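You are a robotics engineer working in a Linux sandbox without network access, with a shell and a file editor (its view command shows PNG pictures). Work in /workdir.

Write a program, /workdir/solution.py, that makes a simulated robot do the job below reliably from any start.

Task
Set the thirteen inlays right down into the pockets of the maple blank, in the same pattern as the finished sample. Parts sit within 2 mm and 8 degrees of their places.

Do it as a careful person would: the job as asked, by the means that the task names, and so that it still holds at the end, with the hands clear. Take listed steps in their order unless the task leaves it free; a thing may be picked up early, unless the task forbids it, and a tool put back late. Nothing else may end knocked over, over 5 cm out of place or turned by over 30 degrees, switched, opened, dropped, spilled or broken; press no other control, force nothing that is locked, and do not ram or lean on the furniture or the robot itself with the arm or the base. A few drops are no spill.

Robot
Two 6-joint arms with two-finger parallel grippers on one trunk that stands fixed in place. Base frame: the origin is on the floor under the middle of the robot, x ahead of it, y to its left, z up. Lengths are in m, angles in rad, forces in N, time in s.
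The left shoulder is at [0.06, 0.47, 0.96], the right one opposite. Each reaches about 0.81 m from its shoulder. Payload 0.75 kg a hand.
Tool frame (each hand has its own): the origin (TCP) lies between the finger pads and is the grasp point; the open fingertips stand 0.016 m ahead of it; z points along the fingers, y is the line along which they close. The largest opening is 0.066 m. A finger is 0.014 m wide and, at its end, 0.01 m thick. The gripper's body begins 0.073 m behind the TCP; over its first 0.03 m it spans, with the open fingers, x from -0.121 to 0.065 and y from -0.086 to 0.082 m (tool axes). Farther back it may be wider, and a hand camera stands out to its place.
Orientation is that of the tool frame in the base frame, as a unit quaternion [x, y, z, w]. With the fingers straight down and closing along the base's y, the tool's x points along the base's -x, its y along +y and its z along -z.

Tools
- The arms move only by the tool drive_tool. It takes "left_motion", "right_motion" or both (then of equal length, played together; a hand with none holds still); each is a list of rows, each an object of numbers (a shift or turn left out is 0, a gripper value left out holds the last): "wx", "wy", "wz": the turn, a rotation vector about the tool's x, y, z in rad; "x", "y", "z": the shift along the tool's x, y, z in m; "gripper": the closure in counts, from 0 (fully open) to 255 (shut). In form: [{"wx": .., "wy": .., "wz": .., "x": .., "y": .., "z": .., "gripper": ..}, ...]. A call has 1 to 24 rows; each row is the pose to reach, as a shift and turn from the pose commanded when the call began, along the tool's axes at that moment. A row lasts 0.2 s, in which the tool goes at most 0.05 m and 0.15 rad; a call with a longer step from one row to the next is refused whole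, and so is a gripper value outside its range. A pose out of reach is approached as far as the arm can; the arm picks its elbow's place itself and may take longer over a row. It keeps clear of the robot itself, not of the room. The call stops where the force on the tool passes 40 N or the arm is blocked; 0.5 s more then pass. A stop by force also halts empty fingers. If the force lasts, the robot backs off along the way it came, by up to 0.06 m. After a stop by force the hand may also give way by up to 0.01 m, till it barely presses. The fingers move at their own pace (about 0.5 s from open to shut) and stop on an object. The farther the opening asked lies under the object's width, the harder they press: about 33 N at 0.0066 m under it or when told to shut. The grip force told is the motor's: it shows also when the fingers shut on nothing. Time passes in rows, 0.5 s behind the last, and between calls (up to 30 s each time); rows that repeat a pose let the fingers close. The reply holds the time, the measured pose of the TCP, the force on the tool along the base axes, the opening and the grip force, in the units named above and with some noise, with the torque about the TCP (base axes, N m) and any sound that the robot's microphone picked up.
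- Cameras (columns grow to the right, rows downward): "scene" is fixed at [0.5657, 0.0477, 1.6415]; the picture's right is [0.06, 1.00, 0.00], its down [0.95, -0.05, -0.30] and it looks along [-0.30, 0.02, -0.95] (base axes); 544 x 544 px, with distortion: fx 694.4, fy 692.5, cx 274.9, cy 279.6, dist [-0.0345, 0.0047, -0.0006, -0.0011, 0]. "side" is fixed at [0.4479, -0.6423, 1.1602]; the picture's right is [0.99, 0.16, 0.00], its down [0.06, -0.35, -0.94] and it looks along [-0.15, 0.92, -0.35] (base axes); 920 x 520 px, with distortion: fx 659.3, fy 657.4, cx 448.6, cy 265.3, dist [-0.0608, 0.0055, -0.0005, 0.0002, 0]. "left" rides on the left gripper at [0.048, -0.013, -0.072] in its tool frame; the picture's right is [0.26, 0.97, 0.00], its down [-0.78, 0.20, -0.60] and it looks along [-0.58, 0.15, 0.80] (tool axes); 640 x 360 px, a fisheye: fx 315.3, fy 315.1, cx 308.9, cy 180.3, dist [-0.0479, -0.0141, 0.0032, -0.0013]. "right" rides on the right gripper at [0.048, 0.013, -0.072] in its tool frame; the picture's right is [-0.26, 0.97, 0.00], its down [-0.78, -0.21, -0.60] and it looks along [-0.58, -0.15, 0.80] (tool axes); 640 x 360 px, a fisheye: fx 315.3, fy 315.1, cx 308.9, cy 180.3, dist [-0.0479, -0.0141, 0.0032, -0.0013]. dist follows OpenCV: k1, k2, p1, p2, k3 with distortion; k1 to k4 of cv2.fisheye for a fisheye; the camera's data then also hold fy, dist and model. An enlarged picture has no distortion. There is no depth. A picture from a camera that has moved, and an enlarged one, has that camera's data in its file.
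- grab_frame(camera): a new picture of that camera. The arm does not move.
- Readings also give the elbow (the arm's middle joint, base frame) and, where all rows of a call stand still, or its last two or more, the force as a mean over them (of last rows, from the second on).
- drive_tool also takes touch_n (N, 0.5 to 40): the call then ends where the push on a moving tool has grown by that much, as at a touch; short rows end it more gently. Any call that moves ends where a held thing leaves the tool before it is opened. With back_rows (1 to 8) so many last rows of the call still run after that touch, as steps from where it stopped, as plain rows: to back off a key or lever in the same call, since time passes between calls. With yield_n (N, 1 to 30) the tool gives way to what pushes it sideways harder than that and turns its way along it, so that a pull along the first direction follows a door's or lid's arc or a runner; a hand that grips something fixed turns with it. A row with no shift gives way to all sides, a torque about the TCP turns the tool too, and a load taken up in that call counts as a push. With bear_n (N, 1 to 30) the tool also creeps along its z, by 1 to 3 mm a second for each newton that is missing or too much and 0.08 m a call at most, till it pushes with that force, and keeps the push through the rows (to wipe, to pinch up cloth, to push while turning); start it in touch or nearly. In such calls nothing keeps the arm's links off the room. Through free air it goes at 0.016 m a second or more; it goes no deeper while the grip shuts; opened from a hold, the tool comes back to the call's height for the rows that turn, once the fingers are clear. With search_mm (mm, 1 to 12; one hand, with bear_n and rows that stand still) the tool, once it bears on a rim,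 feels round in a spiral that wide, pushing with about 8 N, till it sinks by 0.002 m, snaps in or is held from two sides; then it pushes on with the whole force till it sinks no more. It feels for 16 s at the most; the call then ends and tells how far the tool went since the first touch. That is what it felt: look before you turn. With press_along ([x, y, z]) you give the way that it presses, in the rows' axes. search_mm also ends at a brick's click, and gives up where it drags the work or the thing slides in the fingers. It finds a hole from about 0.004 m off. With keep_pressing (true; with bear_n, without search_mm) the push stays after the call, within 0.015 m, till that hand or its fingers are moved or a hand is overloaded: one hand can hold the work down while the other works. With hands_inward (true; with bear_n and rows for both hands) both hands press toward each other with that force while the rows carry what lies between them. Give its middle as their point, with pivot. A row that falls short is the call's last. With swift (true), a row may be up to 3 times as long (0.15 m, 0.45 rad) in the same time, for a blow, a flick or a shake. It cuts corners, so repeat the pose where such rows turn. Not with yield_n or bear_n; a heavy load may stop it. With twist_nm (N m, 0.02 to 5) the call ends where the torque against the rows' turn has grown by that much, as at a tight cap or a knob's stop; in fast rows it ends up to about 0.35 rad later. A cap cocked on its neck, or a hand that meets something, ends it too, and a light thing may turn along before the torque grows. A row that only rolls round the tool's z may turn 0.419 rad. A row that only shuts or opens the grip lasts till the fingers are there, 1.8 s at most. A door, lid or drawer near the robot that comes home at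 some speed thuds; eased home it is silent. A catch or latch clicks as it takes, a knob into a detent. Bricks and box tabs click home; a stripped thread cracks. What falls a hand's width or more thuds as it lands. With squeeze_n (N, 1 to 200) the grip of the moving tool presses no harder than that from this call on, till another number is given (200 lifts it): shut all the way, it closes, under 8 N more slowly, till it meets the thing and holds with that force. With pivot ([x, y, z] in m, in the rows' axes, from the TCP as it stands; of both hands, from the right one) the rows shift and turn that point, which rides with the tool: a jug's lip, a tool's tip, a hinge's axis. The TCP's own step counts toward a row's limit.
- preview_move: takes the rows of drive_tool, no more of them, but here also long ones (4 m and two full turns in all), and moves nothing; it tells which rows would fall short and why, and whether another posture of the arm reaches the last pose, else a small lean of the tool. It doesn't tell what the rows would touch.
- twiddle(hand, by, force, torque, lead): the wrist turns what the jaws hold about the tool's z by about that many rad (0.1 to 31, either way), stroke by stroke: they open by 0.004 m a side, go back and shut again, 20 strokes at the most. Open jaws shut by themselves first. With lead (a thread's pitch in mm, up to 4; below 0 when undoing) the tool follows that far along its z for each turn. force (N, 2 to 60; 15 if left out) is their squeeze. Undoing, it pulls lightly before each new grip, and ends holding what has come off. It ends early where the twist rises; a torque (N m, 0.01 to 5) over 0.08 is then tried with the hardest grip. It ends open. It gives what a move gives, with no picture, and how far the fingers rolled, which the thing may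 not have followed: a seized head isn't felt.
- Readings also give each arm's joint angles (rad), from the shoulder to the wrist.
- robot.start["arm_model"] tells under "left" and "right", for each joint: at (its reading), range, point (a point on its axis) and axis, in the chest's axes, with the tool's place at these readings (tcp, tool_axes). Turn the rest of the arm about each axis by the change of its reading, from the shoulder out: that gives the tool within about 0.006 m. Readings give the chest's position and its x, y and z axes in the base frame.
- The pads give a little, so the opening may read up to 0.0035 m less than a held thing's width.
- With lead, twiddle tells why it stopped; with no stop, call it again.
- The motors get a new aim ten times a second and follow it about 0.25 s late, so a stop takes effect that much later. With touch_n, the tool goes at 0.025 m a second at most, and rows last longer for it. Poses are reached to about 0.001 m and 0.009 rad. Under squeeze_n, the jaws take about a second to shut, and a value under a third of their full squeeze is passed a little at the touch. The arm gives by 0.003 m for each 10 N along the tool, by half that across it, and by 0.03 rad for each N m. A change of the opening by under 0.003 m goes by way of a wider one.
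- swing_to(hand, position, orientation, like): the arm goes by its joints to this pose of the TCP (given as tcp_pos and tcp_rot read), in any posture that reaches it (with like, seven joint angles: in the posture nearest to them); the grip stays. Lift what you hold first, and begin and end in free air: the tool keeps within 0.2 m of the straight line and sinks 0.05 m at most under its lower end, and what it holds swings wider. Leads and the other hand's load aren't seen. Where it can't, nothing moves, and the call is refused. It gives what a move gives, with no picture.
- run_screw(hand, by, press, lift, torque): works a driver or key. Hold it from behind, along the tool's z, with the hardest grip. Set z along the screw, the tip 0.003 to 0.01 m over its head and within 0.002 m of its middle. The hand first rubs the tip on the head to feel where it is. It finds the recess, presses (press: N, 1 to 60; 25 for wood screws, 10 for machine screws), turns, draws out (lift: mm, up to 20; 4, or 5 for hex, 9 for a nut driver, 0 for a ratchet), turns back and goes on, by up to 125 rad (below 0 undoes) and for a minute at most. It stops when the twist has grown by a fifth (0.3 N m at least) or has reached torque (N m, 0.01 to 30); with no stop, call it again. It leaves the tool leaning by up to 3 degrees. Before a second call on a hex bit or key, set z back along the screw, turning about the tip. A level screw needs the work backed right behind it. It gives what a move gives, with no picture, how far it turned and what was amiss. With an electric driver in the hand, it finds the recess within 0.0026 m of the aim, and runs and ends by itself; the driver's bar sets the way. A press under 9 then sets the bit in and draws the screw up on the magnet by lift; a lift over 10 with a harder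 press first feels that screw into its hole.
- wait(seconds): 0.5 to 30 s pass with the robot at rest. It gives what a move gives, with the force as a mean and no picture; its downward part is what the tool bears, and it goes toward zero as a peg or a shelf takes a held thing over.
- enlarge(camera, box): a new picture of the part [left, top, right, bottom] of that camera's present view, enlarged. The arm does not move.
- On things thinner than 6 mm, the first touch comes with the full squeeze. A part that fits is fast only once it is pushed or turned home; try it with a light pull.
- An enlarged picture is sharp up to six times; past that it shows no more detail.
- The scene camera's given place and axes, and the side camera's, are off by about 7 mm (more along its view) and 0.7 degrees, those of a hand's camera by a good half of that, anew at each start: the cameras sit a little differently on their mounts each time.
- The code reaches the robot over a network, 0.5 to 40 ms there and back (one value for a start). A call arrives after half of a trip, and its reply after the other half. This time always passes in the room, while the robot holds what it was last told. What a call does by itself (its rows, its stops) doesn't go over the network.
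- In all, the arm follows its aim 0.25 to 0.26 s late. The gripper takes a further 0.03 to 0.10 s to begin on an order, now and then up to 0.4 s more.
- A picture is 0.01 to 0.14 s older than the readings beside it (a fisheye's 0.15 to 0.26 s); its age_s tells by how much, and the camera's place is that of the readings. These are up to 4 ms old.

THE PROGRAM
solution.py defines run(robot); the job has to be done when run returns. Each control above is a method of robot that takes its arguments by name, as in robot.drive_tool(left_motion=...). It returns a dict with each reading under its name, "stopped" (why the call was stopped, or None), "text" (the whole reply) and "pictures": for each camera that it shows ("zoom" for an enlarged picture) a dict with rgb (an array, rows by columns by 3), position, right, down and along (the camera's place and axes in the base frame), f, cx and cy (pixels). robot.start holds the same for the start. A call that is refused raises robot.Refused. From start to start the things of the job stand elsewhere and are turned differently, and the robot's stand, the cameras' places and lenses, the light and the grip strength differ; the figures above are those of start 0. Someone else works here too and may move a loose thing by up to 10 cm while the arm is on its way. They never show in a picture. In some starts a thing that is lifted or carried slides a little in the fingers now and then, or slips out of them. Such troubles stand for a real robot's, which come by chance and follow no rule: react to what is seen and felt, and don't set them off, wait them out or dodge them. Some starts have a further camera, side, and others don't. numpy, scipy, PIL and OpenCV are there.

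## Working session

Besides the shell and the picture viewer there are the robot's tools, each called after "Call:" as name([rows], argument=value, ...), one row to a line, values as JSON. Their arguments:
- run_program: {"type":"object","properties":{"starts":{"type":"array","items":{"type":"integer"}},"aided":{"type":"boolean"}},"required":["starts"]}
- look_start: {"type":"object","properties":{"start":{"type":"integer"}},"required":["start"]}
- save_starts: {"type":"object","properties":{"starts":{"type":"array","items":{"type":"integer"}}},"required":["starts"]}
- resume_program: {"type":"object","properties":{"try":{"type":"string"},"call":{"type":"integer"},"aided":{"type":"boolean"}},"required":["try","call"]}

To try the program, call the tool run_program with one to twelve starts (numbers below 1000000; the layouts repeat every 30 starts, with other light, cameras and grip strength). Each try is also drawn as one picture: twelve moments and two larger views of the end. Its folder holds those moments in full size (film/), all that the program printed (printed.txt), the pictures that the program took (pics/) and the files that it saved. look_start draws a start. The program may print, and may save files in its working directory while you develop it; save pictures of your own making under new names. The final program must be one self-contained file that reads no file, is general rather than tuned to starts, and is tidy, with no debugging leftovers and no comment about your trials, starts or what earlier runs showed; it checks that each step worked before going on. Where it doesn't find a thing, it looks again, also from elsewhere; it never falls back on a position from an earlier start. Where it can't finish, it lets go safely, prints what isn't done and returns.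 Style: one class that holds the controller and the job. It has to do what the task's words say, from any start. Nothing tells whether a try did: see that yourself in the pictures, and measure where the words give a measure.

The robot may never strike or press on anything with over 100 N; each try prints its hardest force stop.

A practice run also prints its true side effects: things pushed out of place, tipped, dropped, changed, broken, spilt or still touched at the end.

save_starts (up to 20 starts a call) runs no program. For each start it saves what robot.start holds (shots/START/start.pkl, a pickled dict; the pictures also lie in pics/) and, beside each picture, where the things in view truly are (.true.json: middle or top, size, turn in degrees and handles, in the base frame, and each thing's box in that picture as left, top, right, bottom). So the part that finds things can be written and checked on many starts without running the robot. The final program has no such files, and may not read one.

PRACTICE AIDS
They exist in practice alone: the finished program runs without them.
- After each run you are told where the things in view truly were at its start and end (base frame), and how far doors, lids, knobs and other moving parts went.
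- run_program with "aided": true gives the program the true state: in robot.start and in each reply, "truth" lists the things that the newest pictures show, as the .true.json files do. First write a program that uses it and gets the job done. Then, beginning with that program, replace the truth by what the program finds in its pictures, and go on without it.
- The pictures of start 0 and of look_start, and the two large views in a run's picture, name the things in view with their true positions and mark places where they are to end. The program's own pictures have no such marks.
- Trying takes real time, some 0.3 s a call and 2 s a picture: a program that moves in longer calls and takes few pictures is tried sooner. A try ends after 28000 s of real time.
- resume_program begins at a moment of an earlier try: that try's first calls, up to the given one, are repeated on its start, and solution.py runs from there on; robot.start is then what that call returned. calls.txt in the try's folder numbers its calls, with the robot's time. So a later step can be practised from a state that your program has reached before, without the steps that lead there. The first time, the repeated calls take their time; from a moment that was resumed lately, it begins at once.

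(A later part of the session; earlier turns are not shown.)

```bash
cd /workdir && cat src/e_plan.py && sed -n 1,330p src/m_job.py
```

```text
# ---------------------------------------------------------------- room for the hand

MAP_CORNER, MAP_SIZE, MAP_MARGINS = np.array([0.0, -0.7]), (1000, 1400), (1, 3, 6)
BODY_BOXES = [((-30, 38), (-88, 88), (-135, -87)), ((-123, -26), (-28, 28), (-175, -100)),
              ((34, 67), (-28, 28), (-125, -80)), ((-42, 44), (-42, 42), (-260, -135))]
BODY_POINTS = np.array([(x, y, z) for xs, ys, zs in BODY_BOXES for z in zs
                        for x in np.linspace(*xs, 6) for y in np.linspace(*ys, 2 + (ys[1] - ys[0]) // 14)]) * MM
PAD_POINTS = np.array([(across * PAD_HALF_WIDTH, out * PAD_THICKNESS, -back * MM) for back in (0, 3, 6, 10, 14)
                       for across in (-1, -0.5, 0, 0.5, 1) for out in (0, 0.5, 1) if not back or abs(across) == 1])
SHANK_POINTS = np.array([(3.8 + across * min(5 + 0.34 * back, 28), out, -back) for back in (18, 24, 32, 42, 54, 70, 87)
                         for across in (-1, -0.5, 0, 0.5, 1) for out in (0, min(2 + 0.45 * back, 30))]) * MM


def on_both_fingers(points, opening):
    points = points + [0, opening / 2, 0]
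    return np.vstack([points, points * [1, -1, 1]])


def hand_points(opening):
    return np.vstack([BODY_POINTS, on_both_fingers(np.vstack([PAD_POINTS, SHANK_POINTS]), opening)])


def height_maps(things):
    """Maps of how high things, each given by its corners, stand on the table: one for each margin round them."""
    maps = np.full((len(MAP_MARGINS), *MAP_SIZE), TABLE, np.float32)
    for corners in sorted(things, key=lambda corners: corners[:, 2].max()):
        hull = cv2.convexHull(np.round((corners[:, :2] - MAP_CORNER) / MM)[:, ::-1].astype(np.int32))
        for heights, margin in zip(maps, MAP_MARGINS):
            cv2.fillConvexPoly(heights, hull, corners[:, 2].max())
            cv2.polylines(heights, [hull], True, corners[:, 2].max(), 2 * margin - 1)
    return maps


def intrusion(maps, hands, points):
    """How deep, at most, the points of a hand lie in each map, for each of the hand's poses."""
    places = points @ np.swapaxes(hands[:, :3, :3], 1, 2) + hands[:, None, :3, 3]
    cells = np.clip(np.round((places[..., :2] - MAP_CORNER) / MM).astype(int), 0, np.array(MAP_SIZE) - 1)
    return (maps[:, cells[..., 0], cells[..., 1]] - places[..., 2]).max(-1)


def crowding(maps, hands, width, opening):
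    """A cost for how closely the hand, open or shut on that width, comes to things; infinite if it strikes them."""
    points = np.vstack([hand_points(opening), on_both_fingers(PAD_POINTS, width)])
    tight, near, wide = np.maximum(intrusion(maps, hands, points), 0) / MM
    return np.where(tight < 2.5, 1.5 * tight + 0.3 * np.minimum(near, 4) + 0.1 * np.minimum(wide, 4), np.inf)


def box(outline, at, top):
    return np.c_[carry(at, np.c_[outline, np.zeros(len(outline))])[:, :2], np.full(len(outline), top)]


# ---------------------------------------------------------------- grasps

# The ways to pinch each shape from the side: the hand's heading in degrees, and a cost for pinching corners.
PINCHES = {'dot': [(0, 0)],
           'bar': [(0, 0), (90, 0.3)],
           'diamond': [(57.3, 0), (-57.3, 0), (0, 4), (90, 3)],
           'lozenge': [(90, 0), (39.3, 0.2), (-39.3, 0.2), (0, 4)],
           'arrow': [(90, 0), (-90, 0), (0, 1.2), (180, 1.2)]}
SPINS = {shape: np.array([about('z', 2 * np.pi * k / count) for k in range(count)])
         for shape, count in (('dot', 24), ('bar', 2), ('diamond', 2), ('lozenge', 2), ('arrow', 1))}
SYMMETRIES = {shape: np.concatenate([spins, spins @ about('y', np.pi)]) for shape, spins in SPINS.items()}
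TOPPLING = {shape: np.arctan2((outline * side_normals(outline)).sum(1).min(), THICKNESS / 2)
            for shape, outline in OUTLINES.items()}


def grasps_for(shape):
    """Poses of the hand in the inlay's frame, each with the width that it grips and a cost.

    The first kind leaves the part free that goes into the pocket. The second keeps the pads off the floor both
    when the inlay lies on its side and when it stands. The third holds it by its top and bottom.
    """
    rows, middle = [], shift(0, -3 * MM * (shape == 'arrow'), 0)
    for heading, cost in PINCHES[shape]:
        frame = (middle if abs(heading) == 90 else pose()) @ about('z', heading * DEG)
        along, across = ((OUTLINES[shape] - frame[:2, 3]) @ frame[:2, :2]).T
        width = np.ptp(across).round(4)
        for lean in np.arange(-90, 91, 6) * DEG:
            way, rise, run = np.sign(lean), PAD_HALF_WIDTH * abs(np.sin(lean)), PAD_HALF_WIDTH * np.cos(lean)
            if abs(lean) < 62 * DEG:
                rows.append((frame @ leaning([way * rise, 0, rise + 0.3 * MM], 0, lean), width, cost))
            if abs(lean) > 28 * DEG:
                tip = [way * min(1 * MM, (way * along).max() - 1.3 * MM - run), 0, max(-1 * MM, rise - 5.2 * MM)]
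                rows += [(frame @ leaning(tip, 0, lean) @ shift(0, 0, -back), width, cost + extra)
                         for back, extra in ((0, 0.1), (1.5 * MM, 0.5))]
    rows += [(middle @ about('z', way) @ about('x', np.pi / 2), THICKNESS, 0.5)
             for way in np.arange(1 if shape == 'dot' else 24) * 15 * DEG]
    return Record(**dict(zip(('hands', 'widths', 'costs'), map(np.array, zip(*rows)))))


GRASPS = {shape: grasps_for(shape) for shape in OUTLINES}


def lowest(shape, poses):
    """The height of an inlay's lowest point."""
    solid = SOLIDS[shape]
    return (poses[..., 2, :3] @ solid.corners.T).min(-1) + poses[..., 2, 3] - solid.radius


def laid(shape, at, floor):
    """An inlay's pose, raised or lowered so that it touches a floor of this height."""
    return shift(0, 0, floor - lowest(shape, at)) @ at


def foot(at):
    """The middle of the lower face of an inlay that stands about upright."""
    return at[:3, 3] - THICKNESS / 2 * np.sign(at[2, 2]) * at[:3, 2]


def slant(hands):
    """The angle between the fingers and straight down."""
    return np.arccos(np.clip(-hands[..., 2, 2], -1, 1))


def tipped(shape, poses, axes, angle):
    """An inlay's poses, each turned about its axis, with the lowest point kept at its height."""
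    out = poses.copy()
    out[..., :3, :3] = Rotation.from_rotvec(axes * angle).as_matrix() @ poses[..., :3, :3]
    out[..., 2, 3] += lowest(shape, poses) - lowest(shape, out)
    return out


def backed_off(hand, distance):
    """A hand pose moved back along the way by which the fingers come over a thing: upward, along their pads."""
    return shift(distance * unit(UP - hand[:3, 1] * hand[2, 1])) @ hand


def unlike(shape, a, b):
    """The angle between two attitudes of an inlay, its symmetries aside."""
    traces = np.trace((inverse(a) @ b @ SYMMETRIES[shape])[:, :3, :3], axis1=1, axis2=2)
    return np.arccos(np.clip((traces.max() - 1) / 2, -1, 1))


def apart(one, other):
    return np.linalg.norm(one.pose[:3, 3] - other.pose[:3, 3])


def kind_of(inlay):
    return inlay.colour, inlay.shape


def name(inlay):
    return ' '.join(kind_of(inlay))


def alike(one, other):
    return kind_of(one) == kind_of(other) and apart(one, other) < 12 * MM
# ---------------------------------------------------------------- the job

ZERO_SD = np.array([1.0, 0.3, 0.5, 2.2, 2.2, 2.0]) * DEG    # how far the joints' readings may be off
FLEX_SD = np.r_[np.full(3, 0.7 * MM), np.full(3, 0.4 * DEG)]  # what else is off, and changes with the posture
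SQUEEZE, PAD_GIVE = 25, 1.1 * MM
SHORT = 1.3 * MM
MOST_FAILURES, MOST_SEARCHES, MOST_MISHAPS = 7, 5, 40
HOME, PROUD, OUT = range(3)
HEADINGS, LEANS = (grid.ravel() for grid in np.meshgrid(np.arange(-8, 9) * 15 * DEG, np.arange(-2, 9) * 7 * DEG))


class Mishap(Exception):
    """A step did not work out."""


class InlaySetter:
    """Controls both arms and sets the inlays.

    A Kalman filter holds the errors of both arms (joint zeros and flex) and the place of the blank; each picture
    of the blank from a hand's camera improves them.
    """

    def __init__(self, robot):
        self.robot = robot
        self.arms = {side: Record(side=side, zeros=slice(12 * k, 12 * k + 6), flex=slice(12 * k + 6, 12 * k + 12),
                                  joints=None, command=None, direction=np.zeros(6), doubt=5.0, parked=False, held=None,
                                  mount=CAMERA_MOUNTS[side], lens=robot.start['pictures'][side])
                     for k, side in enumerate(SIDES)}
        self.state = np.zeros(27)
        self.variance = np.diag(np.r_[ZERO_SD, FLEX_SD, ZERO_SD, FLEX_SD, 0, 0, 0] ** 2)
        self.bench = self.board = self.sample = self.scene_fix = None
        self.colours, self.earlier = [None] * len(POCKETS), []
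        self.loose, self.phantoms, self.done, self.reviewed = [], [], set(), set()
        self.failures, self.searches, self.troubled = np.zeros(len(POCKETS)), 0, False
        self.take_readings(robot.start)

    # ------------------------------------------------------------ where things are

    def call(self, control, **arguments):
        try:
            return getattr(self.robot, control)(**arguments)
        except self.robot.Refused as refusal:
            raise Mishap(f'{control} was refused: {refusal}') from refusal

    def take_readings(self, reply):
        for side, arm in self.arms.items():
            joints = np.array(reply[side + '_joint angles'])[[0, 1, 3, 4, 5, 6]] * JOINT_SIGNS[side]
            if arm.joints is not None:
                kept = np.exp(-np.abs(joints - arm.joints).max() / 0.3)
                self.state[arm.flex] *= kept
                self.variance[arm.flex] *= kept
                self.variance[:, arm.flex] *= kept
                self.variance[arm.flex, arm.flex] += np.diag(FLEX_SD ** 2) * (1 - kept ** 2)
            arm.joints, arm.opening = joints, reply[side + '_opening']

    def hand(self, arm):
        """Where the hand truly is, as far as that is known."""
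        return moved(hand_at(arm.side, arm.joints + self.state[arm.zeros]), self.state[arm.flex])

    def posture(self, arm, hand):
        """The joint readings at which the hand truly has this pose."""
        return joints_for(arm.side, moved(hand, -self.state[arm.flex])) - self.state[arm.zeros]

    def effort(self, arm, hands):
        return strain(joints_for(arm.side, hands) - self.state[arm.zeros])

    @property
    def blank(self):
        return shift(self.state[24:26], BLANK_HEIGHT) @ about('z', self.state[26])

    def doubt_blank(self, place_sd, turn_sd):
        self.variance[24:, 24:] += np.diag([place_sd, place_sd, turn_sd]) ** 2

    def assume_blank(self, at):
        self.state[24:] = twist(at)[[0, 1, 5]]
        self.doubt_blank(15 * MM, 1.5 * DEG)

    def seat(self, pocket):
        return self.blank @ SEATS[pocket]

    def room(self, without=None, filled=None):
        """Height maps of all that the hand has to keep clear of: first the robot's stand, then what is on the bench."""
        things = [box(rectangle(0.1, 0.7), shift(0.1, 0, 0), 0.845)]
        if self.bench is None:
            return height_maps(things + [box(rectangle(0.4, 0.6), shift(0.6, 0, 0), 0.85)])
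        things += [box(rectangle(0.2, 0.15), self.bench @ shift(0, 0.41, 0), 0.8),
                   box(rectangle(0.03, 0.15), self.bench @ shift(0.045, 0.4, 0), 0.85),
                   box(rectangle(0.1, 0.3), self.bench @ shift(0.29, 0.3, 0), 0.95),
                   box(rectangle(27 * MM, 186 * MM), self.blank, TABLE + 10 * MM),
                   box(rectangle(19 * MM, 186 * MM), self.blank, BLANK_HEIGHT)]
        if self.sample is not None:
            things.append(carry(self.sample, SAMPLE_BODY.corners))
        if self.board is not None:
            things.append(box(BOARD_OUTLINE, self.board, BOARD_HEIGHT - 1 * MM))
        things += [carry(self.seat(k), SOLIDS[POCKETS[k][0]].corners) for k in (self.done if filled is None else filled)]
        things += [carry(inlay.pose, SOLIDS[inlay.shape].corners) for inlay in self.loose if inlay is not without]
        return height_maps(things)

    def floor_at(self, place):
        """The height of what a loose inlay at this place lies on."""
        if (np.abs(carry(inverse(self.blank), place)[:2]) < [20 * MM, 186 * MM]).all():
            return BLANK_HEIGHT
        if self.board is not None and (np.abs(carry(inverse(self.board), place)[:2]) < BOARD_OUTLINE.max(0)).all():
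            return BOARD_HEIGHT
        return TABLE

    # ------------------------------------------------------------ moving

    def send(self, arm, commands, opening=None, **options):
        """Drives the arm through joint commands, in as many rows and calls as that needs."""
        rows = [arm.command]
        for command in commands:
            step = gap(hand_at(arm.side, rows[-1]) @ TCP, hand_at(arm.side, command) @ TCP)
            count = 1 + int(max(np.linalg.norm(step[:3]) / 0.04, np.linalg.norm(step[3:]) / 0.125))
            rows += list(np.linspace(rows[-1], command, count + 1)[1:])
        grip = {} if opening is None else {'gripper': float(np.clip(255 * (1 - opening / WIDEST), 0, 255))}
        for first in range(1, len(rows), 24):
            batch, origin = rows[first:first + 24], inverse(hand_at(arm.side, arm.command) @ TCP)
            motion = [dict(zip(('x', 'y', 'z', 'wx', 'wy', 'wz'),
                               twist(origin @ hand_at(arm.side, row) @ TCP).tolist()), **grip) for row in batch]
            reply = self.call('drive_tool', **{arm.side + '_motion': motion}, **options)
            self.take_readings(reply)
            arm.command = batch[-1]
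            if reply['stopped']:
                arm.command, arm.doubt = arm.joints, 5.0
                raise Mishap(f"the {arm.side} arm stopped: {reply['stopped']}")

    def follow(self, arm, path, free=True, **options):
        """Leads the joints along a path, commanding them ahead by their sag and friction.

        Rows are relative, so what the joints miss in free air is put down to the command that the next rows start from.
        """
        commands, last = [], arm.joints
        arm.doubt += 0.1 + 8 * np.abs(path[-1] - last).max()
        for joints in path:
            arm.direction = np.where(np.abs(joints - last) > 0.0007, np.sign(joints - last), arm.direction)
            commands.append(joints - SAG + arm.direction * STICTION)
            last = joints
        self.send(arm, commands, **options)
        if free:
            arm.doubt /= 1 + arm.doubt
            arm.command = arm.command + arm.doubt * (arm.joints - last)

    def line(self, arm, end, step=8 * MM):
        start = self.hand(arm)
        span = gap(start, end)
        count = 1 + int(max(np.linalg.norm(span[:3]) / step, np.linalg.norm(span[3:]) / (6 * step)))
        return [self.posture(arm, between(start, end, (k + 1) / count)) for k in range(count)]

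    def run_up(self, arm, hand):
        """Postures that bring each joint to this pose from the same side every time, as on the way down."""
        joints, above = self.posture(arm, hand), self.posture(arm, backed_off(hand, 3 * MM))
        behind = above - 0.003 * np.sign(joints - above + 0.0003)
        return [behind, behind, behind, joints, joints]

    def settle(self, arm, hand, across, height=np.inf):
        """Brings the hand to a pose nearby, several times if need be, till it is within these bounds of it."""
        for _ in range(5):
            miss = gap(hand, self.hand(arm))
            if np.linalg.norm(miss[:2]) < across and abs(miss[2]) < min(height, 2 * across) and np.abs(miss[3:]).max() < 1.2 * DEG:
                break
            self.follow(arm, self.line(arm, backed_off(hand, 3 * MM))[:-1] + self.run_up(arm, hand))

    def withdraw(self, arm, distance, **options):
        self.follow(arm, self.line(arm, backed_off(self.hand(arm), distance), 4 * MM), **options)

    def travel(self, arm, hand, **options):
        """Takes the hand to a pose, in a bow over whatever lies between; the other arm makes way first."""
        for other in self.arms.values():
            if other is not arm:
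                self.park(other)
        arm.parked = False
        start, end = arm.joints, self.posture(arm, hand)
        a, b = hand_at(arm.side, start)[:3, 3], hand_at(arm.side, end)[:3, 3]
        count = 1 + int(max(np.linalg.norm(b - a) / 0.035, np.abs(end - start)[3:].sum() / 0.16))
        top, maps = max(a[2], b[2], 0.83 * (count > 3)), self.room()
        points = hand_points(max(arm.opening, options.get('opening') or 0))
        if arm.held:
            points = np.vstack([points, carry(arm.held.at, SOLIDS[arm.held.shape].corners)])
        for _ in range(3):
            path = [joints_to(arm.side, start + (end - start) * share, np.r_[(a + (b - a) * share)[:2], top])
                    for share in np.arange(count + 1) / count]
            hands = np.array([hand_at(arm.side, joints + self.state[arm.zeros]) for joints in path])
            lack = intrusion(maps, hands, points).max() + (28 * MM if count > 3 else 8 * MM)
            if lack < 1 * MM:
                break
            top += lack
        self.follow(arm, path[:1] + path + self.run_up(arm, hand), **options)

    def park(self, arm):
        """Takes the arm up and back, out of the other arm's way and out of the scene camera's view."""
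        if arm.parked:
            return
        hand = self.hand(arm)
        if hand[2, 3] < 0.9:
            self.follow(arm, [joints_to(arm.side, arm.joints, np.r_[hand[:2, 3], 0.93])] * 2)
        joints = joints_for(arm.side, leaning([0.25, 0.85 * SHOULDERS[arm.side][1], 1.0], 0, 0))
        tool = hand_at(arm.side, joints) @ TCP
        self.take_readings(self.call('swing_to', hand=arm.side, position=tool[:3, 3].tolist(),
                                     orientation=Rotation.from_matrix(tool[:3, :3]).as_quat().tolist(),
                                     like=np.insert(joints * JOINT_SIGNS[arm.side], 2, 0).tolist()))
        arm.command, arm.direction, arm.doubt, arm.parked = joints, np.zeros(6), 5.0, True

    def park_both(self):
        for arm in self.arms.values():
            self.park(arm)

    def set_fingers(self, arm, opening, **options):
        self.send(arm, [arm.command], opening=opening, **options)

    def widest_opening(self, maps, hand, width, choices):
        """The widest of these openings beyond the width that brings the fingers no nearer to anything."""
        depths = [max(intrusion(maps, hand[None], hand_points(width + extra))[1, 0], 0) for extra in choices]
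        return width + max(extra for extra, depth in zip(choices, depths) if depth < depths[0] + 0.5 * MM)

    # ------------------------------------------------------------ looking

    def look(self, arm, target, width):
        """An enlarged picture, by the hand's camera, of about this width round a point."""
        hand, lens = self.hand(arm), arm.lens
        seen = carry(inverse(hand @ arm.mount), target)
        angle = np.arctan2(np.hypot(*seen[:2]), seen[2])
        middle = [lens['cx'], lens['cy']] + lens['f'] * angle * (1 + lens['dist'][0] * angle ** 2) * unit(seen[:2])
        size = np.array(lens['rgb'].shape[1::-1])
        half = int(np.clip(lens['f'] * np.arctan2(width / 2, np.linalg.norm(seen)), 54, size.min() / 2))
        middle = np.clip(middle, half, size - half).astype(int)
        reply = self.call('enlarge', camera=arm.side, box=np.r_[middle - half, middle + half].tolist())
        picture = as_picture(reply['pictures']['zoom'])
        picture.at = hand @ arm.mount
        block(picture, fingers(hand, arm.held.width + 0.2 * MM if arm.held else arm.opening))
        return picture

    def view(self, target, distance, width, arms=None, heading=None, lean=10 * DEG):
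        """Takes a hand's camera to where it sees a point past the fingers, and returns the arm and the picture."""
        maps, options = self.room(), []
        for arm in arms or self.arms.values():
            ahead = shift(-arm.mount[:3, 3] - distance * unit([-0.3, -arm.mount[1, 3] / 0.1, 1]))
            hands = np.array([leaning(target, *angles) @ ahead for angles in zip(HEADINGS, LEANS)])
            costs = self.effort(arm, hands) + 2 * (LEANS - lean) ** 2 + 0.2 * arm.parked
            costs += 0.05 * HEADINGS ** 2 if heading is None else 0.5 * (1 - np.cos(HEADINGS - heading))
            depths = intrusion(maps, hands, hand_points(40 * MM))[-1]
            costs += np.where(depths < -10 * MM, 0, np.inf)
            options.append((costs.min(), arm, hands[costs.argmin()]))
        cost, arm, hand = min(options, key=lambda option: option[0])
        if np.isinf(cost):
            if distance > 0.3:
                raise Mishap('no hand can look there')
            return self.view(target, distance + 0.025, width, arms, heading, lean)
        self.travel(arm, hand, opening=None if arm.held else 40 * MM)
        return arm, self.look(arm, target, width)

    def overview(self):
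        """A picture of the bench by the scene camera, put together from enlargements."""
        self.park_both()
        whole, side, shots = as_picture(self.robot.start['pictures']['scene']), 190, []
        region = pixels(whole, box(rectangle(0.21, 0.28), self.bench @ shift(-0.01, 0, 0), TABLE)).astype(np.float32)
        size = np.array(whole.rgb.shape[1::-1])
        low, high = np.clip(region.min(0), 0, size - side), np.clip(region.max(0), side, size) - side
        counts = 1 + np.ceil(np.maximum(high - low, 0) / (side - 6)).astype(int)
        for corner in itertools.product(*(np.linspace(*ends).astype(int) for ends in zip(low, high, counts))):
            tile = (rectangle(side / 2, side / 2) + corner + side / 2).astype(np.float32)
            if cv2.intersectConvexConvex(region, tile)[0] > 0:
                reply = self.call('enlarge', camera='scene', box=np.r_[corner, np.add(corner, side)].tolist())
                shots.append(reply['pictures']['zoom'])
        picture = stitched(shots)
        if self.scene_fix is None:
            score, at = match_row(picture, contrast(picture, 25), self.blank, (0.03, 0.03), np.arange(-8, 9) * 0.3 * DEG)
            self.scene_fix = self.blank @ inverse(at) if score > 0.4 else None
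        if self.scene_fix is not None:
            picture.at = self.scene_fix @ picture.at
            self.find_sample(picture)
            self.follow_blank(picture)
        self.find_board(picture)
        return picture

    def follow_blank(self, picture):
        """Notices in an overview whether the blank has been moved, and where to."""
        free = picture.free
        block(picture, [] if self.sample is None else [(SAMPLE_BODY, self.sample)])
        image, picture.free, picture.bodies = contrast(picture, 25), free, []
        here = match_row(picture, image, self.blank, (4 * MM, 4 * MM), np.arange(-2, 3) * 0.5 * DEG)
        anywhere = match_row(picture, image, self.bench, (0.16, 0.16), np.arange(-45, 46) * DEG)
        if anywhere[0] > max(0.35, here[0] + 0.08):
            self.assume_blank(anywhere[1])

    def sweep(self, targets):
        """Pictures of the bench: first by the scene camera, then by the hands, from over each of these points."""
        yield self.overview()
        for target in targets():
            yield self.view(target, 0.22, 0.3)[1]

    def find_own_fingertips(self, arm):
        """Measures where the hand's camera sits, from the outline of the open fingers."""
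        given, edges = inverse(CAMERA_MOUNTS[arm.side]), finger_edges(arm.opening)
        picture = self.look(arm, carry(self.hand(arm), [0, 0, -0.01]), 0.12)
        guess = slide(picture, [shift(0, 0, z * MM) @ given for z in (0, -4, 4, -8, 8)], lambda _: edges, 14 * MM,
                      0.6 * MM)
        fit = fit_pose(picture, guess, lambda _: edges, spread(8 * MM, 0.1 * DEG), [2 * MM, 1 * MM, 0.5 * MM], given)
        if fit.support > 0.6:
            arm.mount = inverse(fit.at)
        return fit.support > 0.6

    def fit_blank(self, arm, picture, pocket, reach=4 * MM, guess=None):
        """Fits the blank round a pocket and learns from that; returns whether it was found."""
        near = shift(POCKETS[pocket][1][:3, 3])
        expected = inverse(picture.at) @ self.blank @ near
        start = expected if guess is None else inverse(picture.at) @ guess @ near
        eye, parts = carry(near, inverse(start)[:3, 3]), [BLANK_EDGES]
        for k, (shape, _) in enumerate(POCKETS):
            edges = placed(visible_edges(SOLIDS[shape], carry(inverse(SEATS[k]), eye)), SEATS[k])
            edges.blur += 0.15 * MM
            parts.append(some(edges, edges.points[:, 2] > 0.5 * MM) if k in self.done else POCKET_EDGES[k])
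        model = joined(parts)
        model = some(model, ~hidden(model.points, eye, [(SOLIDS[POCKETS[k][0]], SEATS[k]) for k in self.done], -0.4 * MM))
        model = placed(model, inverse(near))
        bodies = [(solid, inverse(picture.at) @ at) for solid, at in picture.bodies]

        def edges_for(at):
            return some(model, ~hidden(carry(at, model.points), np.zeros(3), bodies, 0.7 * MM))

        tries = [shift(unit(start[:3, 3]) * reach * share) @ start for share in (0, -0.5, 0.5, -1, 1)]
        fit = fit_pose(picture, slide(picture, tries, edges_for, reach, 0.6 * MM), edges_for, spread(reach, 6 * reach),
                       [0.6 * reach, 2 * MM, 1 * MM, 0.5 * MM], start)
        if fit.support < 0.5 or fit.count < 12:
            return False
        self.learn(arm, self.blank @ near, twist(inverse(expected) @ fit.at), fit.information)
        picture.at = self.hand(arm) @ arm.mount
        picture.bodies = [(solid, picture.at @ at) for solid, at in bodies]
        return True
```

```bash
cd /workdir && sed -n 331,690p src/m_job.py
```

```text
    def learn(self, arm, spot, surprise, information):
        """Updates the filter: a spot of the blank was seen off its expected pose by surprise, in its own axes."""
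        hand, joint_rates = chain(arm.side, arm.joints + self.state[arm.zeros])
        lever, rates = np.eye(6), np.zeros((6, 27))
        lever[:3, 3:] = np.cross(np.eye(3), spot[:3, 3] - hand[:3, 3]).T
        rates[:, arm.zeros], rates[:, arm.flex] = -lever @ joint_rates, -lever
        rates[:, 24:] = np.c_[np.eye(6)[:, :2], np.r_[np.cross(UP, spot[:3, 3] - self.blank[:3, 3]), UP]]
        rates = np.kron(np.eye(2), spot[:3, :3].T) @ rates
        noise = np.linalg.inv(information + spread(0.05, 0.5)) + np.linalg.inv(spread(0.25 * MM, 0.2 * DEG))
        if surprise @ np.linalg.solve(rates @ self.variance @ rates.T + noise, surprise) > 25:
            self.doubt_blank(np.linalg.norm(surprise[:2]), abs(surprise[5]))
        gain = self.variance @ rates.T @ np.linalg.inv(rates @ self.variance @ rates.T + noise)
        self.state += gain @ surprise
        self.variance -= gain @ rates @ self.variance

    def sight_blank(self, arm, pocket, search, turn_range):
        """Looks for the blank from well above a pocket, and learns from it; returns whether it was found."""
        _, picture = self.view(carry(self.blank, POCKETS[pocket][1][:3, 3]), 0.2, 0.3, [arm], heading=0)
        score, at = match_row(picture, contrast(picture, 25), self.blank, (search, search),
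                              np.arange(-turn_range, turn_range, 0.7 * DEG))
        return score > 0.2 and self.fit_blank(arm, picture, pocket, 8 * MM, at)

    def find_blank(self):
        """Finds the blank anywhere on the bench, by the fixed cameras or else by the hands."""
        self.park_both()
        middle, turns = shift(0.55, 0, BLANK_HEIGHT), np.arange(-30, 31) * DEG
        for camera in ('scene', 'side', 'left', 'right'):
            if camera in SIDES:
                picture = self.view(carry(middle, [0, 0.2 * SHOULDERS[camera][1], 0]), 0.3, 0.6, [self.arms[camera]])[1]
            elif camera in self.robot.start['pictures']:
                picture = as_picture(self.call('grab_frame', camera=camera)['pictures'][camera])
            else:
                continue
            size = 11 * MM * picture.f / np.linalg.norm(picture.at[:3, 3] - middle[:3, 3])
            score, at = match_row(picture, contrast(picture, size), middle, (0.2, 0.25), turns)
            if score > 0.45:
                self.bench = at if self.bench is None else self.bench
                return self.assume_blank(at)
        raise Mishap('the blank is not in sight')

    def calibrate(self, arm):
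        """Measures the arm's errors on the blank, from afar and then closely in several postures."""
        outer = len(POCKETS) - 2 if arm.side == 'left' else 1
        inner, inward = (outer + 6) // 2, -np.sign(SHOULDERS[arm.side][1])
        for place in ([0.4, -0.14 * inward, 0.93], [0.45, -0.1 * inward, 0.9], [0.36, -0.2 * inward, 0.96]):
            self.travel(arm, leaning(place, 0, 0.3), opening=WIDEST)
            if self.find_own_fingertips(arm):
                break
        if not any(self.sight_blank(arm, pocket, 0.05, 8 * DEG) for pocket in (inner, outer, 6)):
            raise Mishap(f'the {arm.side} hand does not see the blank')
        for pocket, heading, lean in ((inner, 0.7, 0.2), (outer, 1.7, 0), (outer, -0.6, 0.1), (inner, 0.4, 0.7)):
            _, picture = self.view(carry(self.blank, POCKETS[pocket][1][:3, 3]), 0.135, 0.13, [arm], heading * inward, lean)
            self.fit_blank(arm, picture, pocket, 12 * MM)

    def find_sample(self, picture):
        """Finds the sample as a row of coloured patches behind the blank; returns whether the picture shows it."""
        image = (1 - 2 * np.max([paint(picture, colour, 0.8) for colour in COLOURS], 0)) * picture.free
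        places = [] if self.sample is None else [(self.sample, (0.015, 0.015), np.arange(-3, 4))]
        places.append((shift(0.11, 0, SAMPLE_HEIGHT - BLANK_HEIGHT) @ self.blank, (0.065, 0.12), np.arange(-25, 26)))
        for frame, search, turns in places:
            score, at = match_row(picture, image, frame, search, turns * DEG)
            if score > 0.25:
                self.sample = at
                return True
        return False

    def read_sample(self, picture):
        """Reads the colours of those inlays of the sample that the picture shows."""
        if not self.find_sample(picture):
            return
        tints = [paint(picture, colour, 0.8) for colour in COLOURS]
        for k, (_, pocket) in enumerate(POCKETS):
            spots = pixels(picture, carry(self.sample @ pocket, np.c_[ring(1.5 * MM, 8), np.zeros(8)]))
            if inside(picture, spots).all() and sample(picture.free.astype(np.float32), spots).min() > 0.9:
                shares = np.array([sample(tint, spots).mean() for tint in tints])
                if shares.max() > 0.7 and shares.sum() - shares.max() < 0.3:
                    self.colours[k] = COLOURS[shares.argmax()]

    def learn_pattern(self):
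        def targets():
            for k in (3, 9, 1, 11, 6, 0, 12, 4, 8):
                if None in self.colours[max(k - 2, 0):k + 3]:
                    guess = shift(0.11, 0, 0.02) @ self.blank if self.sample is None else self.sample
                    yield carry(guess, POCKETS[k][1][:3, 3])

        pictures = []
        for picture in self.sweep(targets):
            self.read_sample(picture)
            pictures.append(picture)
            if None not in self.colours:
                return pictures[0]
        raise Mishap('the pattern of the sample cannot be read')

    def kind(self, pocket):
        return self.colours[pocket], POCKETS[pocket][0]

    def find_board(self, picture):
        """Finds the felt board as the place where its outline holds the most white."""
        lab, frame = picture.lab, shift(-0.1, 0, BOARD_HEIGHT - BLANK_HEIGHT) @ self.bench
        white = ((np.hypot(lab[..., 1], lab[..., 2]) < 14) & (lab[..., 0] > 0.75 * np.percentile(lab[..., 0], 97)))
        template = np.pad(np.ones((38, 177), np.float32), 4, constant_values=-2)
        score, at = match_row(picture, white.astype(np.float32), frame, (0.12, 0.12), np.arange(-30, 31) * DEG,
                              template=template)
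        if score > 0.4:
            self.board = at

    def ground(self, picture, pixel):
        """Where the middle of a loose inlay seen at this pixel would be (None if none can be there), and whether
        it is even there."""
        def over(frame, height, half):
            return (np.abs(carry(inverse(frame), on_plane(picture, pixel, height))[:2]) < half).all()

        if self.sample is not None and any(over(self.sample, SAMPLE_HEIGHT - k * 10 * MM, (0.022, 0.17)) for k in range(4)):
            return None, False
        if over(self.blank, BLANK_HEIGHT + THICKNESS / 2, (21 * MM, 160 * MM)):
            place = on_plane(picture, pixel, BLANK_HEIGHT + THICKNESS / 2)
            taken = any(np.linalg.norm(place - self.seat(k)[:3, 3]) < 12 * MM for k in self.done)
            return None if taken else place, False
        if any(over(self.blank, height, (half * MM, 187 * MM)) for height, half in ((0.788, 19), (0.77, 19), (0.748, 27))):
            return None, False
        place = on_plane(picture, pixel, BOARD_HEIGHT + THICKNESS / 2)
        if self.floor_at(place) != BOARD_HEIGHT:
            place = on_plane(picture, pixel, TABLE + THICKNESS / 2)
        even = all(self.floor_at(place + np.r_[step, 0]) == self.floor_at(place) for step in ring(19 * MM, 12))
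        x, y, _ = carry(inverse(self.bench), place)
        return place if -0.203 < x < 0.2 and -0.27 < y < 0.26 else None, even and self.board is not None

    def rest_on_floor(self, inlay, eye):
        """Slides a found inlay along the line of sight till it touches what it lies on."""
        solid, ray = SOLIDS[inlay.shape], inlay.pose[:3, 3] - eye
        corners = carry(inlay.pose, solid.corners)
        floor = self.floor_at(inlay.pose[:3, 3] if inlay.resting else corners[corners[:, 2].argmin()])
        if not inlay.resting:
            floor = TABLE if floor == BOARD_HEIGHT else floor - 2 * MM * (floor == BLANK_HEIGHT)
        inlay.pose = shift(ray * (floor - lowest(inlay.shape, inlay.pose)) / ray[2]) @ inlay.pose
        height_sd, tilt_sd = (0.7 * MM, 0.5 * DEG) if inlay.resting else (2 * MM, 5 * DEG)
        inlay.variance = in_frame(scatter([3 * MM, 3 * MM, height_sd], [tilt_sd, tilt_sd, 4 * DEG]), inlay.pose[:3, :3])

    def note_inlays(self, picture, near=None, radius=np.inf):
        """Finds the loose inlays in a picture, or those near a point, and brings the list of them up to date."""
        def ground(pixel):
            place, even = self.ground(picture, pixel)
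            far = place is not None and near is not None and np.linalg.norm((place - near)[:2]) > radius
            return None if far else place, even

        found = find_inlays(picture, sorted({self.kind(k) for k in range(len(POCKETS))}), ground)
        for inlay in found:
            self.rest_on_floor(inlay, picture.at[:3, 3])
        found = [inlay for inlay in found if not any(alike(inlay, phantom) for phantom in self.phantoms)]
        self.loose = found + [old for old in self.loose if all(apart(old, new) > 12 * MM for new in found)]
        return found

    def forget(self, inlay):
        self.loose = [other for other in self.loose if other is not inlay]

    def candidates(self, kind):
        """The likeliest loose inlays of a kind and the empty pockets for them, both from right to left."""
        pockets = [k for k in range(len(POCKETS)) if k not in self.done and self.kind(k) == kind]
        inlays = sorted((inlay for inlay in self.loose if kind_of(inlay) == kind), key=lambda inlay: -inlay.support)
        return sorted(inlays[:len(pockets)], key=lambda inlay: inlay.pose[1, 3]), pockets

    def lacking(self):
        """The kinds of which fewer loose inlays are known than there are empty pockets."""
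        lists = {kind: self.candidates(kind) for kind in map(self.kind, self.open_pockets())}
        return {kind for kind, (inlays, pockets) in lists.items() if len(inlays) < len(pockets)}

    def survey(self, overview):
        """Lists the loose inlays anew; where the overview shows too few, those seen before are kept in mind."""
        former, self.loose = self.loose, []
        self.note_inlays(overview)
        lacking = self.lacking()
        for old in former:
            if kind_of(old) in lacking and not any(alike(old, new) for new in self.loose):
                old.support = 0.4
                self.loose.append(old)

    def search(self):
        """Looks the bench over with the hands, from another side each time, till no inlay is lacking."""
        self.searches += 1
        if self.searches % 2 == 0:
            self.phantoms = []
        swing = (0, 1.2, -1.2, 0.6)[self.searches % 4]
        for y, xs in ((0.15, (-0.15, -0.04, 0.06)), (0, (0.06, -0.04, -0.15)), (-0.15, (-0.15, -0.04, 0.06))):
            for x in xs:
                if self.lacking():
                    target = carry(self.bench, [x, y, TABLE - BLANK_HEIGHT])
                    self.note_inlays(self.view(target, 0.22, 0.3, heading=swing - 5 * y, lean=0)[1])

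    # ------------------------------------------------------------ planning

    def rate(self, maps, arm, hands, widths, extra, ceilings=np.inf):
        """A cost for each hand pose, with the fingers opening by extra from a width; infinite from its ceiling on."""
        tilts, eye = slant(hands), hands[:, 2, :3] @ unit(arm.mount[:3, 3])
        costs = 0.7 * tilts ** 2 + 3 * hands[:, 2, 1] ** 2 + 2 * np.maximum(0.6 - eye, 0) ** 2
        costs[(tilts > 64 * DEG) | (costs >= ceilings)] = np.inf
        if np.isfinite(costs).any():
            costs[np.isfinite(costs)] += self.effort(arm, hands[np.isfinite(costs)])
        costs[costs >= ceilings] = np.inf
        for width in np.unique(widths[np.isfinite(costs)]):
            chosen = np.flatnonzero(np.isfinite(costs) & (widths == width))
            for part in np.array_split(chosen, 1 + len(chosen) // 200):
                costs[part] += crowding(maps, hands[part], width, width + extra)
        return costs

    def deliveries(self, maps, arm, shape, grasps, goals, known=None):
        """For each grasp, the cheapest way to one of the goals, or the known one: its cost and the inlay's pose."""
        count = len(grasps.hands)
        best = known or Record(costs=np.full(count, np.inf), poses=np.zeros((count, 4, 4)), goals=np.full(count, None))
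        spins, ks = (grid.ravel() for grid in np.meshgrid(range(len(SYMMETRIES[shape])), range(count), indexing='ij'))
        for goal in sorted((goal for goal in goals if np.isfinite(goal.cost)), key=lambda goal: goal.cost):
            upright = goal.at @ SYMMETRIES[shape][spins]
            for tip in goal.tips:
                poses = tipped(shape, upright, (upright @ grasps.hands[ks])[:, :3, 1], tip) if tip else upright
                toll = goal.cost + 4 * tip ** 2
                costs = toll + self.rate(maps, arm, shift(0, 0, 1 * MM) @ poses @ grasps.hands[ks], grasps.widths[ks],
                                         2.5 * MM, best.costs[ks] - toll)
                rows = costs.reshape(-1, count).argmin(0) * count + np.arange(count)
                better = costs[rows] < best.costs
                best.costs[better], best.poses[better], best.goals[better] = costs[rows][better], poses[rows][better], goal
        return best

    def best_pick(self, maps, shape, at, onward):
        """The cheapest way to take up an inlay that lies so, given each arm's deliveries."""
        grasps, best = GRASPS[shape], Record(cost=np.inf)
        for side, ways in onward.items():
            arm, tolls = self.arms[side], ways.costs + grasps.costs + 0.1 * self.arms[side].parked
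            spins, ks = (grid.ravel() for grid in np.meshgrid(range(len(SYMMETRIES[shape])), np.flatnonzero(tolls < best.cost)))
            for roll in np.array([0, 12, -12, 22, -22]) * DEG if len(ks) else ():
                hands, extra = at @ SYMMETRIES[shape][spins] @ grasps.hands[ks] @ about('x', roll), 18 * roll ** 2
                costs = tolls[ks] + extra + self.rate(maps, arm, hands, grasps.widths[ks], 8 * MM, best.cost - tolls[ks] - extra)
                row = costs.argmin()
                if costs[row] < best.cost:
                    k = ks[row]
                    best = Record(cost=costs[row], arm=arm, hand=hands[row], spin=SYMMETRIES[shape][spins[row]],
                                  grasp=grasps.hands[k], width=grasps.widths[k], goal=ways.goals[k], end=ways.poses[k].copy())
        return best

    def resting_places(self, maps, shape, lying=None):
        """Goals where an inlay can be set down with room round it: flat, or lying as in that pose."""
        x, y = np.meshgrid(np.arange(-0.17, -0.05, 0.005), np.arange(-0.2, 0.2, 0.005))
        places = carry(self.bench, np.c_[x.ravel(), y.ravel(), np.zeros(x.size)])
        cells = tuple(np.round((places[:, :2] - MAP_CORNER) / MM).astype(int).T)
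        board, table = (ndimage.distance_transform_edt(np.abs(maps[0] - level) < 0.1 * MM)[cells] * MM
                        for level in (BOARD_HEIGHT - 1 * MM, TABLE))
        merits = np.minimum(np.maximum(board, table), 30 * MM) - 6 * MM * (table > 0) - 0.06 * np.abs(places[:, 1])
        spots = []
        for k in np.argsort(-merits)[:400]:
            if len(spots) < 3 and all(np.linalg.norm((places[k] - spot)[:2]) > 0.05 for spot in spots):
                spots.append(places[k])
        if lying is None:
            most = min(TOPPLING[shape] - 14 * DEG, 28 * DEG)
            attitude, yaws, tips = pose(), np.arange(0, 360 / len(SPINS[shape]), 20), most * np.array([0, 0.5, -0.5, 1, -1])
        else:
            attitude, yaws, tips = pose(lying[:3, :3]), np.arange(0, 360, 30), [0]
        return [Record(at=laid(shape, shift(spot) @ about('z', yaw * DEG) @ attitude, self.floor_at(spot)), tips=tips,
                       cost=0.0, pocket=None) for spot in spots for yaw in yaws]

    def seat_goals(self, pocket):
        """Goals in a pocket: upright or, at a cost, a little tilted, which lets the arm reach farther."""
        shape, entries = POCKETS[pocket][0], [(pose(), 0.0)]
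        for axis, sign in ((0, 1), (0, -1), (1, -1)):
            entries += [(turn(SEATS[pocket][axis, :3] * sign * tilt), 0.8 + 40 * tilt ** 2)
                        for tilt in np.array([5, 9, 12, 16]) * DEG
                        if OUTLINES[shape][:, 1 - axis].max() * np.sin(tilt) < 2.4 * MM]
        return [Record(at=laid(shape, self.seat(pocket) @ shift(-5 * MM * UP) @ entry @ shift(5 * MM * UP),
                               BLANK_HEIGHT - POCKET_DEPTH), tips=[0], cost=cost, pocket=pocket) for entry, cost in entries]

    def plan(self, inlay, pocket):
        """How to take an inlay up, and where to: to its pocket, or first to a place where it can be taken anew."""
        shape, maps, goals, onward = inlay.shape, self.room(inlay), self.seat_goals(pocket), {}
        on_side = inlay.resting and abs(inlay.pose[2, 2]) < 0.5
        for enough, lying in ((2.5, None), (7 if on_side else np.inf, inlay.pose), (np.inf, None)):
            onward = {side: self.deliveries(maps, arm, shape, GRASPS[shape], goals, onward.get(side))
                      for side, arm in self.arms.items()}
            best = self.best_pick(maps, shape, inlay.pose, onward)
            if best.cost <= enough:
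                return best
            goals = self.resting_places(maps, shape, lying)
            for goal in goals:
                goal.cost = 1.2 + self.best_pick(maps, shape, goal.at, onward).cost

    def order_pockets(self):
        """Settles which of each two neighbouring pockets is filled first, so that the fingers have the most room."""
        def cost(pocket, filled):
            shape, maps = POCKETS[pocket][0], self.room(filled=filled)
            return min(50, *((self.deliveries(maps, arm, shape, GRASPS[shape], self.seat_goals(pocket)).costs
                              + GRASPS[shape].costs).min() for arm in self.arms.values()))

        orders = {True: (0.0, [])}
        for pocket in range(len(POCKETS)):
            options = {later: [(total + cost(pocket, filled), earlier + [filled])
                               for first, (total, earlier) in orders.items()
                               for filled in [[pocket - 1] * (not first) + [pocket + 1] * later]]
                       for later in (False, True)[:len(POCKETS) - pocket]}
            orders = {later: min(ways) for later, ways in options.items()}
        self.earlier = orders[False][1]

    def next_task(self):
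        """A pocket whose turn it is, an inlay for it and a plan; awkward inlays wait till there is more room."""
        pockets, best = self.open_pockets(), Record(cost=np.inf)
        tolls = {k: self.failures[k] + 10 * len(set(self.earlier[k]) & set(pockets)) for k in pockets}
        for pocket in sorted(pockets, key=tolls.get):
            inlays, alternatives = self.candidates(self.kind(pocket))
            if len(inlays) == len(alternatives) and self.failures[pocket] < 2:
                inlays = [inlays[alternatives.index(pocket)]]
            for inlay in inlays if best.cost > tolls[pocket] + 4 else ():
                plan = self.plan(inlay, pocket)
                if plan.cost + tolls[pocket] < best.cost:
                    best = Record(cost=plan.cost + tolls[pocket], pocket=pocket, inlay=inlay, plan=plan)
        return best if np.isfinite(best.cost) else None

    def open_pockets(self):
        return [k for k in range(len(POCKETS)) if k not in self.done and self.failures[k] < MOST_FAILURES]

    # ------------------------------------------------------------ handling an inlay

    def inspect(self, inlay, plan, attempt):
        """Looks closely at a loose inlay, from several sides till two sightings agree, and returns it as found anew."""
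        heading, sightings = np.arctan2(-plan.hand[1, 0], -plan.hand[0, 0]), [inlay]
        for count, swing in enumerate(np.roll([0, 0.8, -0.8, 1.5, -1.5], -int(attempt))[:4]):
            place = sightings[-1].pose[:3, 3]
            _, picture = self.view(place, 0.135, 0.1, [plan.arm], heading + swing)
            found = [other for other in self.note_inlays(picture, place, 0.035) if kind_of(other) == kind_of(inlay)]
            if found:
                sightings.append(min(found, key=lambda other: apart(other, inlay) - 0.05 * other.support))
                if any(unlike(inlay.shape, old.pose, sightings[-1].pose) < 12 * DEG for old in sightings[:-1]):
                    sightings[1:] = sightings[-1:]
                    break
            elif count and len(sightings) == 1:
                self.phantoms.append(inlay)
                self.forget(inlay)
                raise Mishap(f'the {name(inlay)} is not where it was seen')
        best = max(sightings[1:], key=lambda other: other.merit / other.count)
        self.loose = [best] + [other for other in self.loose if other is not inlay and apart(other, best) > 12 * MM]
        return best

    def track(self, arm, inlay, reach):
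        """Looks at the inlay that the hand is about to take, and corrects its pose."""
        picture = self.look(arm, inlay.pose[:3, 3], 0.06)
        slack = in_frame(scatter([0.4 * reach, 0.4 * reach, 0], [0, 0, 1.5 * DEG]), inlay.pose[:3, :3])
        fit = refit_inlay(picture, inlay, inlay.pose, inlay.variance + slack, reach)
        if fit.support < 0.5:
            raise Mishap(f'the {name(inlay)} is not under the hand')
        inlay.pose, inlay.variance = fit.pose, fit.variance

    def pick(self, inlay, plan):
        """Comes down over an inlay by sight, grips it and lifts it."""
        arm, relative = plan.arm, inverse(inlay.pose) @ plan.hand
        opening = self.widest_opening(self.room(inlay), plan.hand, plan.width, np.array([8, 11, 14]) * MM)
        self.travel(arm, backed_off(plan.hand, 16 * MM), opening=opening)
        self.track(arm, inlay, 6 * MM)
        self.settle(arm, backed_off(inlay.pose @ relative, 9 * MM), 2 * MM)
        for _ in range(3):
            self.settle(arm, inlay.pose @ relative, 1.6 * MM, 0.8 * MM)
            self.track(arm, inlay, 3 * MM)
            miss = gap(inlay.pose @ relative, self.hand(arm))
            if np.linalg.norm(miss[:2]) < 2.2 * MM and abs(miss[2]) < 1.2 * MM:
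                break
        self.set_fingers(arm, 0, squeeze_n=SQUEEZE)
        if abs(arm.opening + PAD_GIVE - plan.width) > 2.2 * MM:
```

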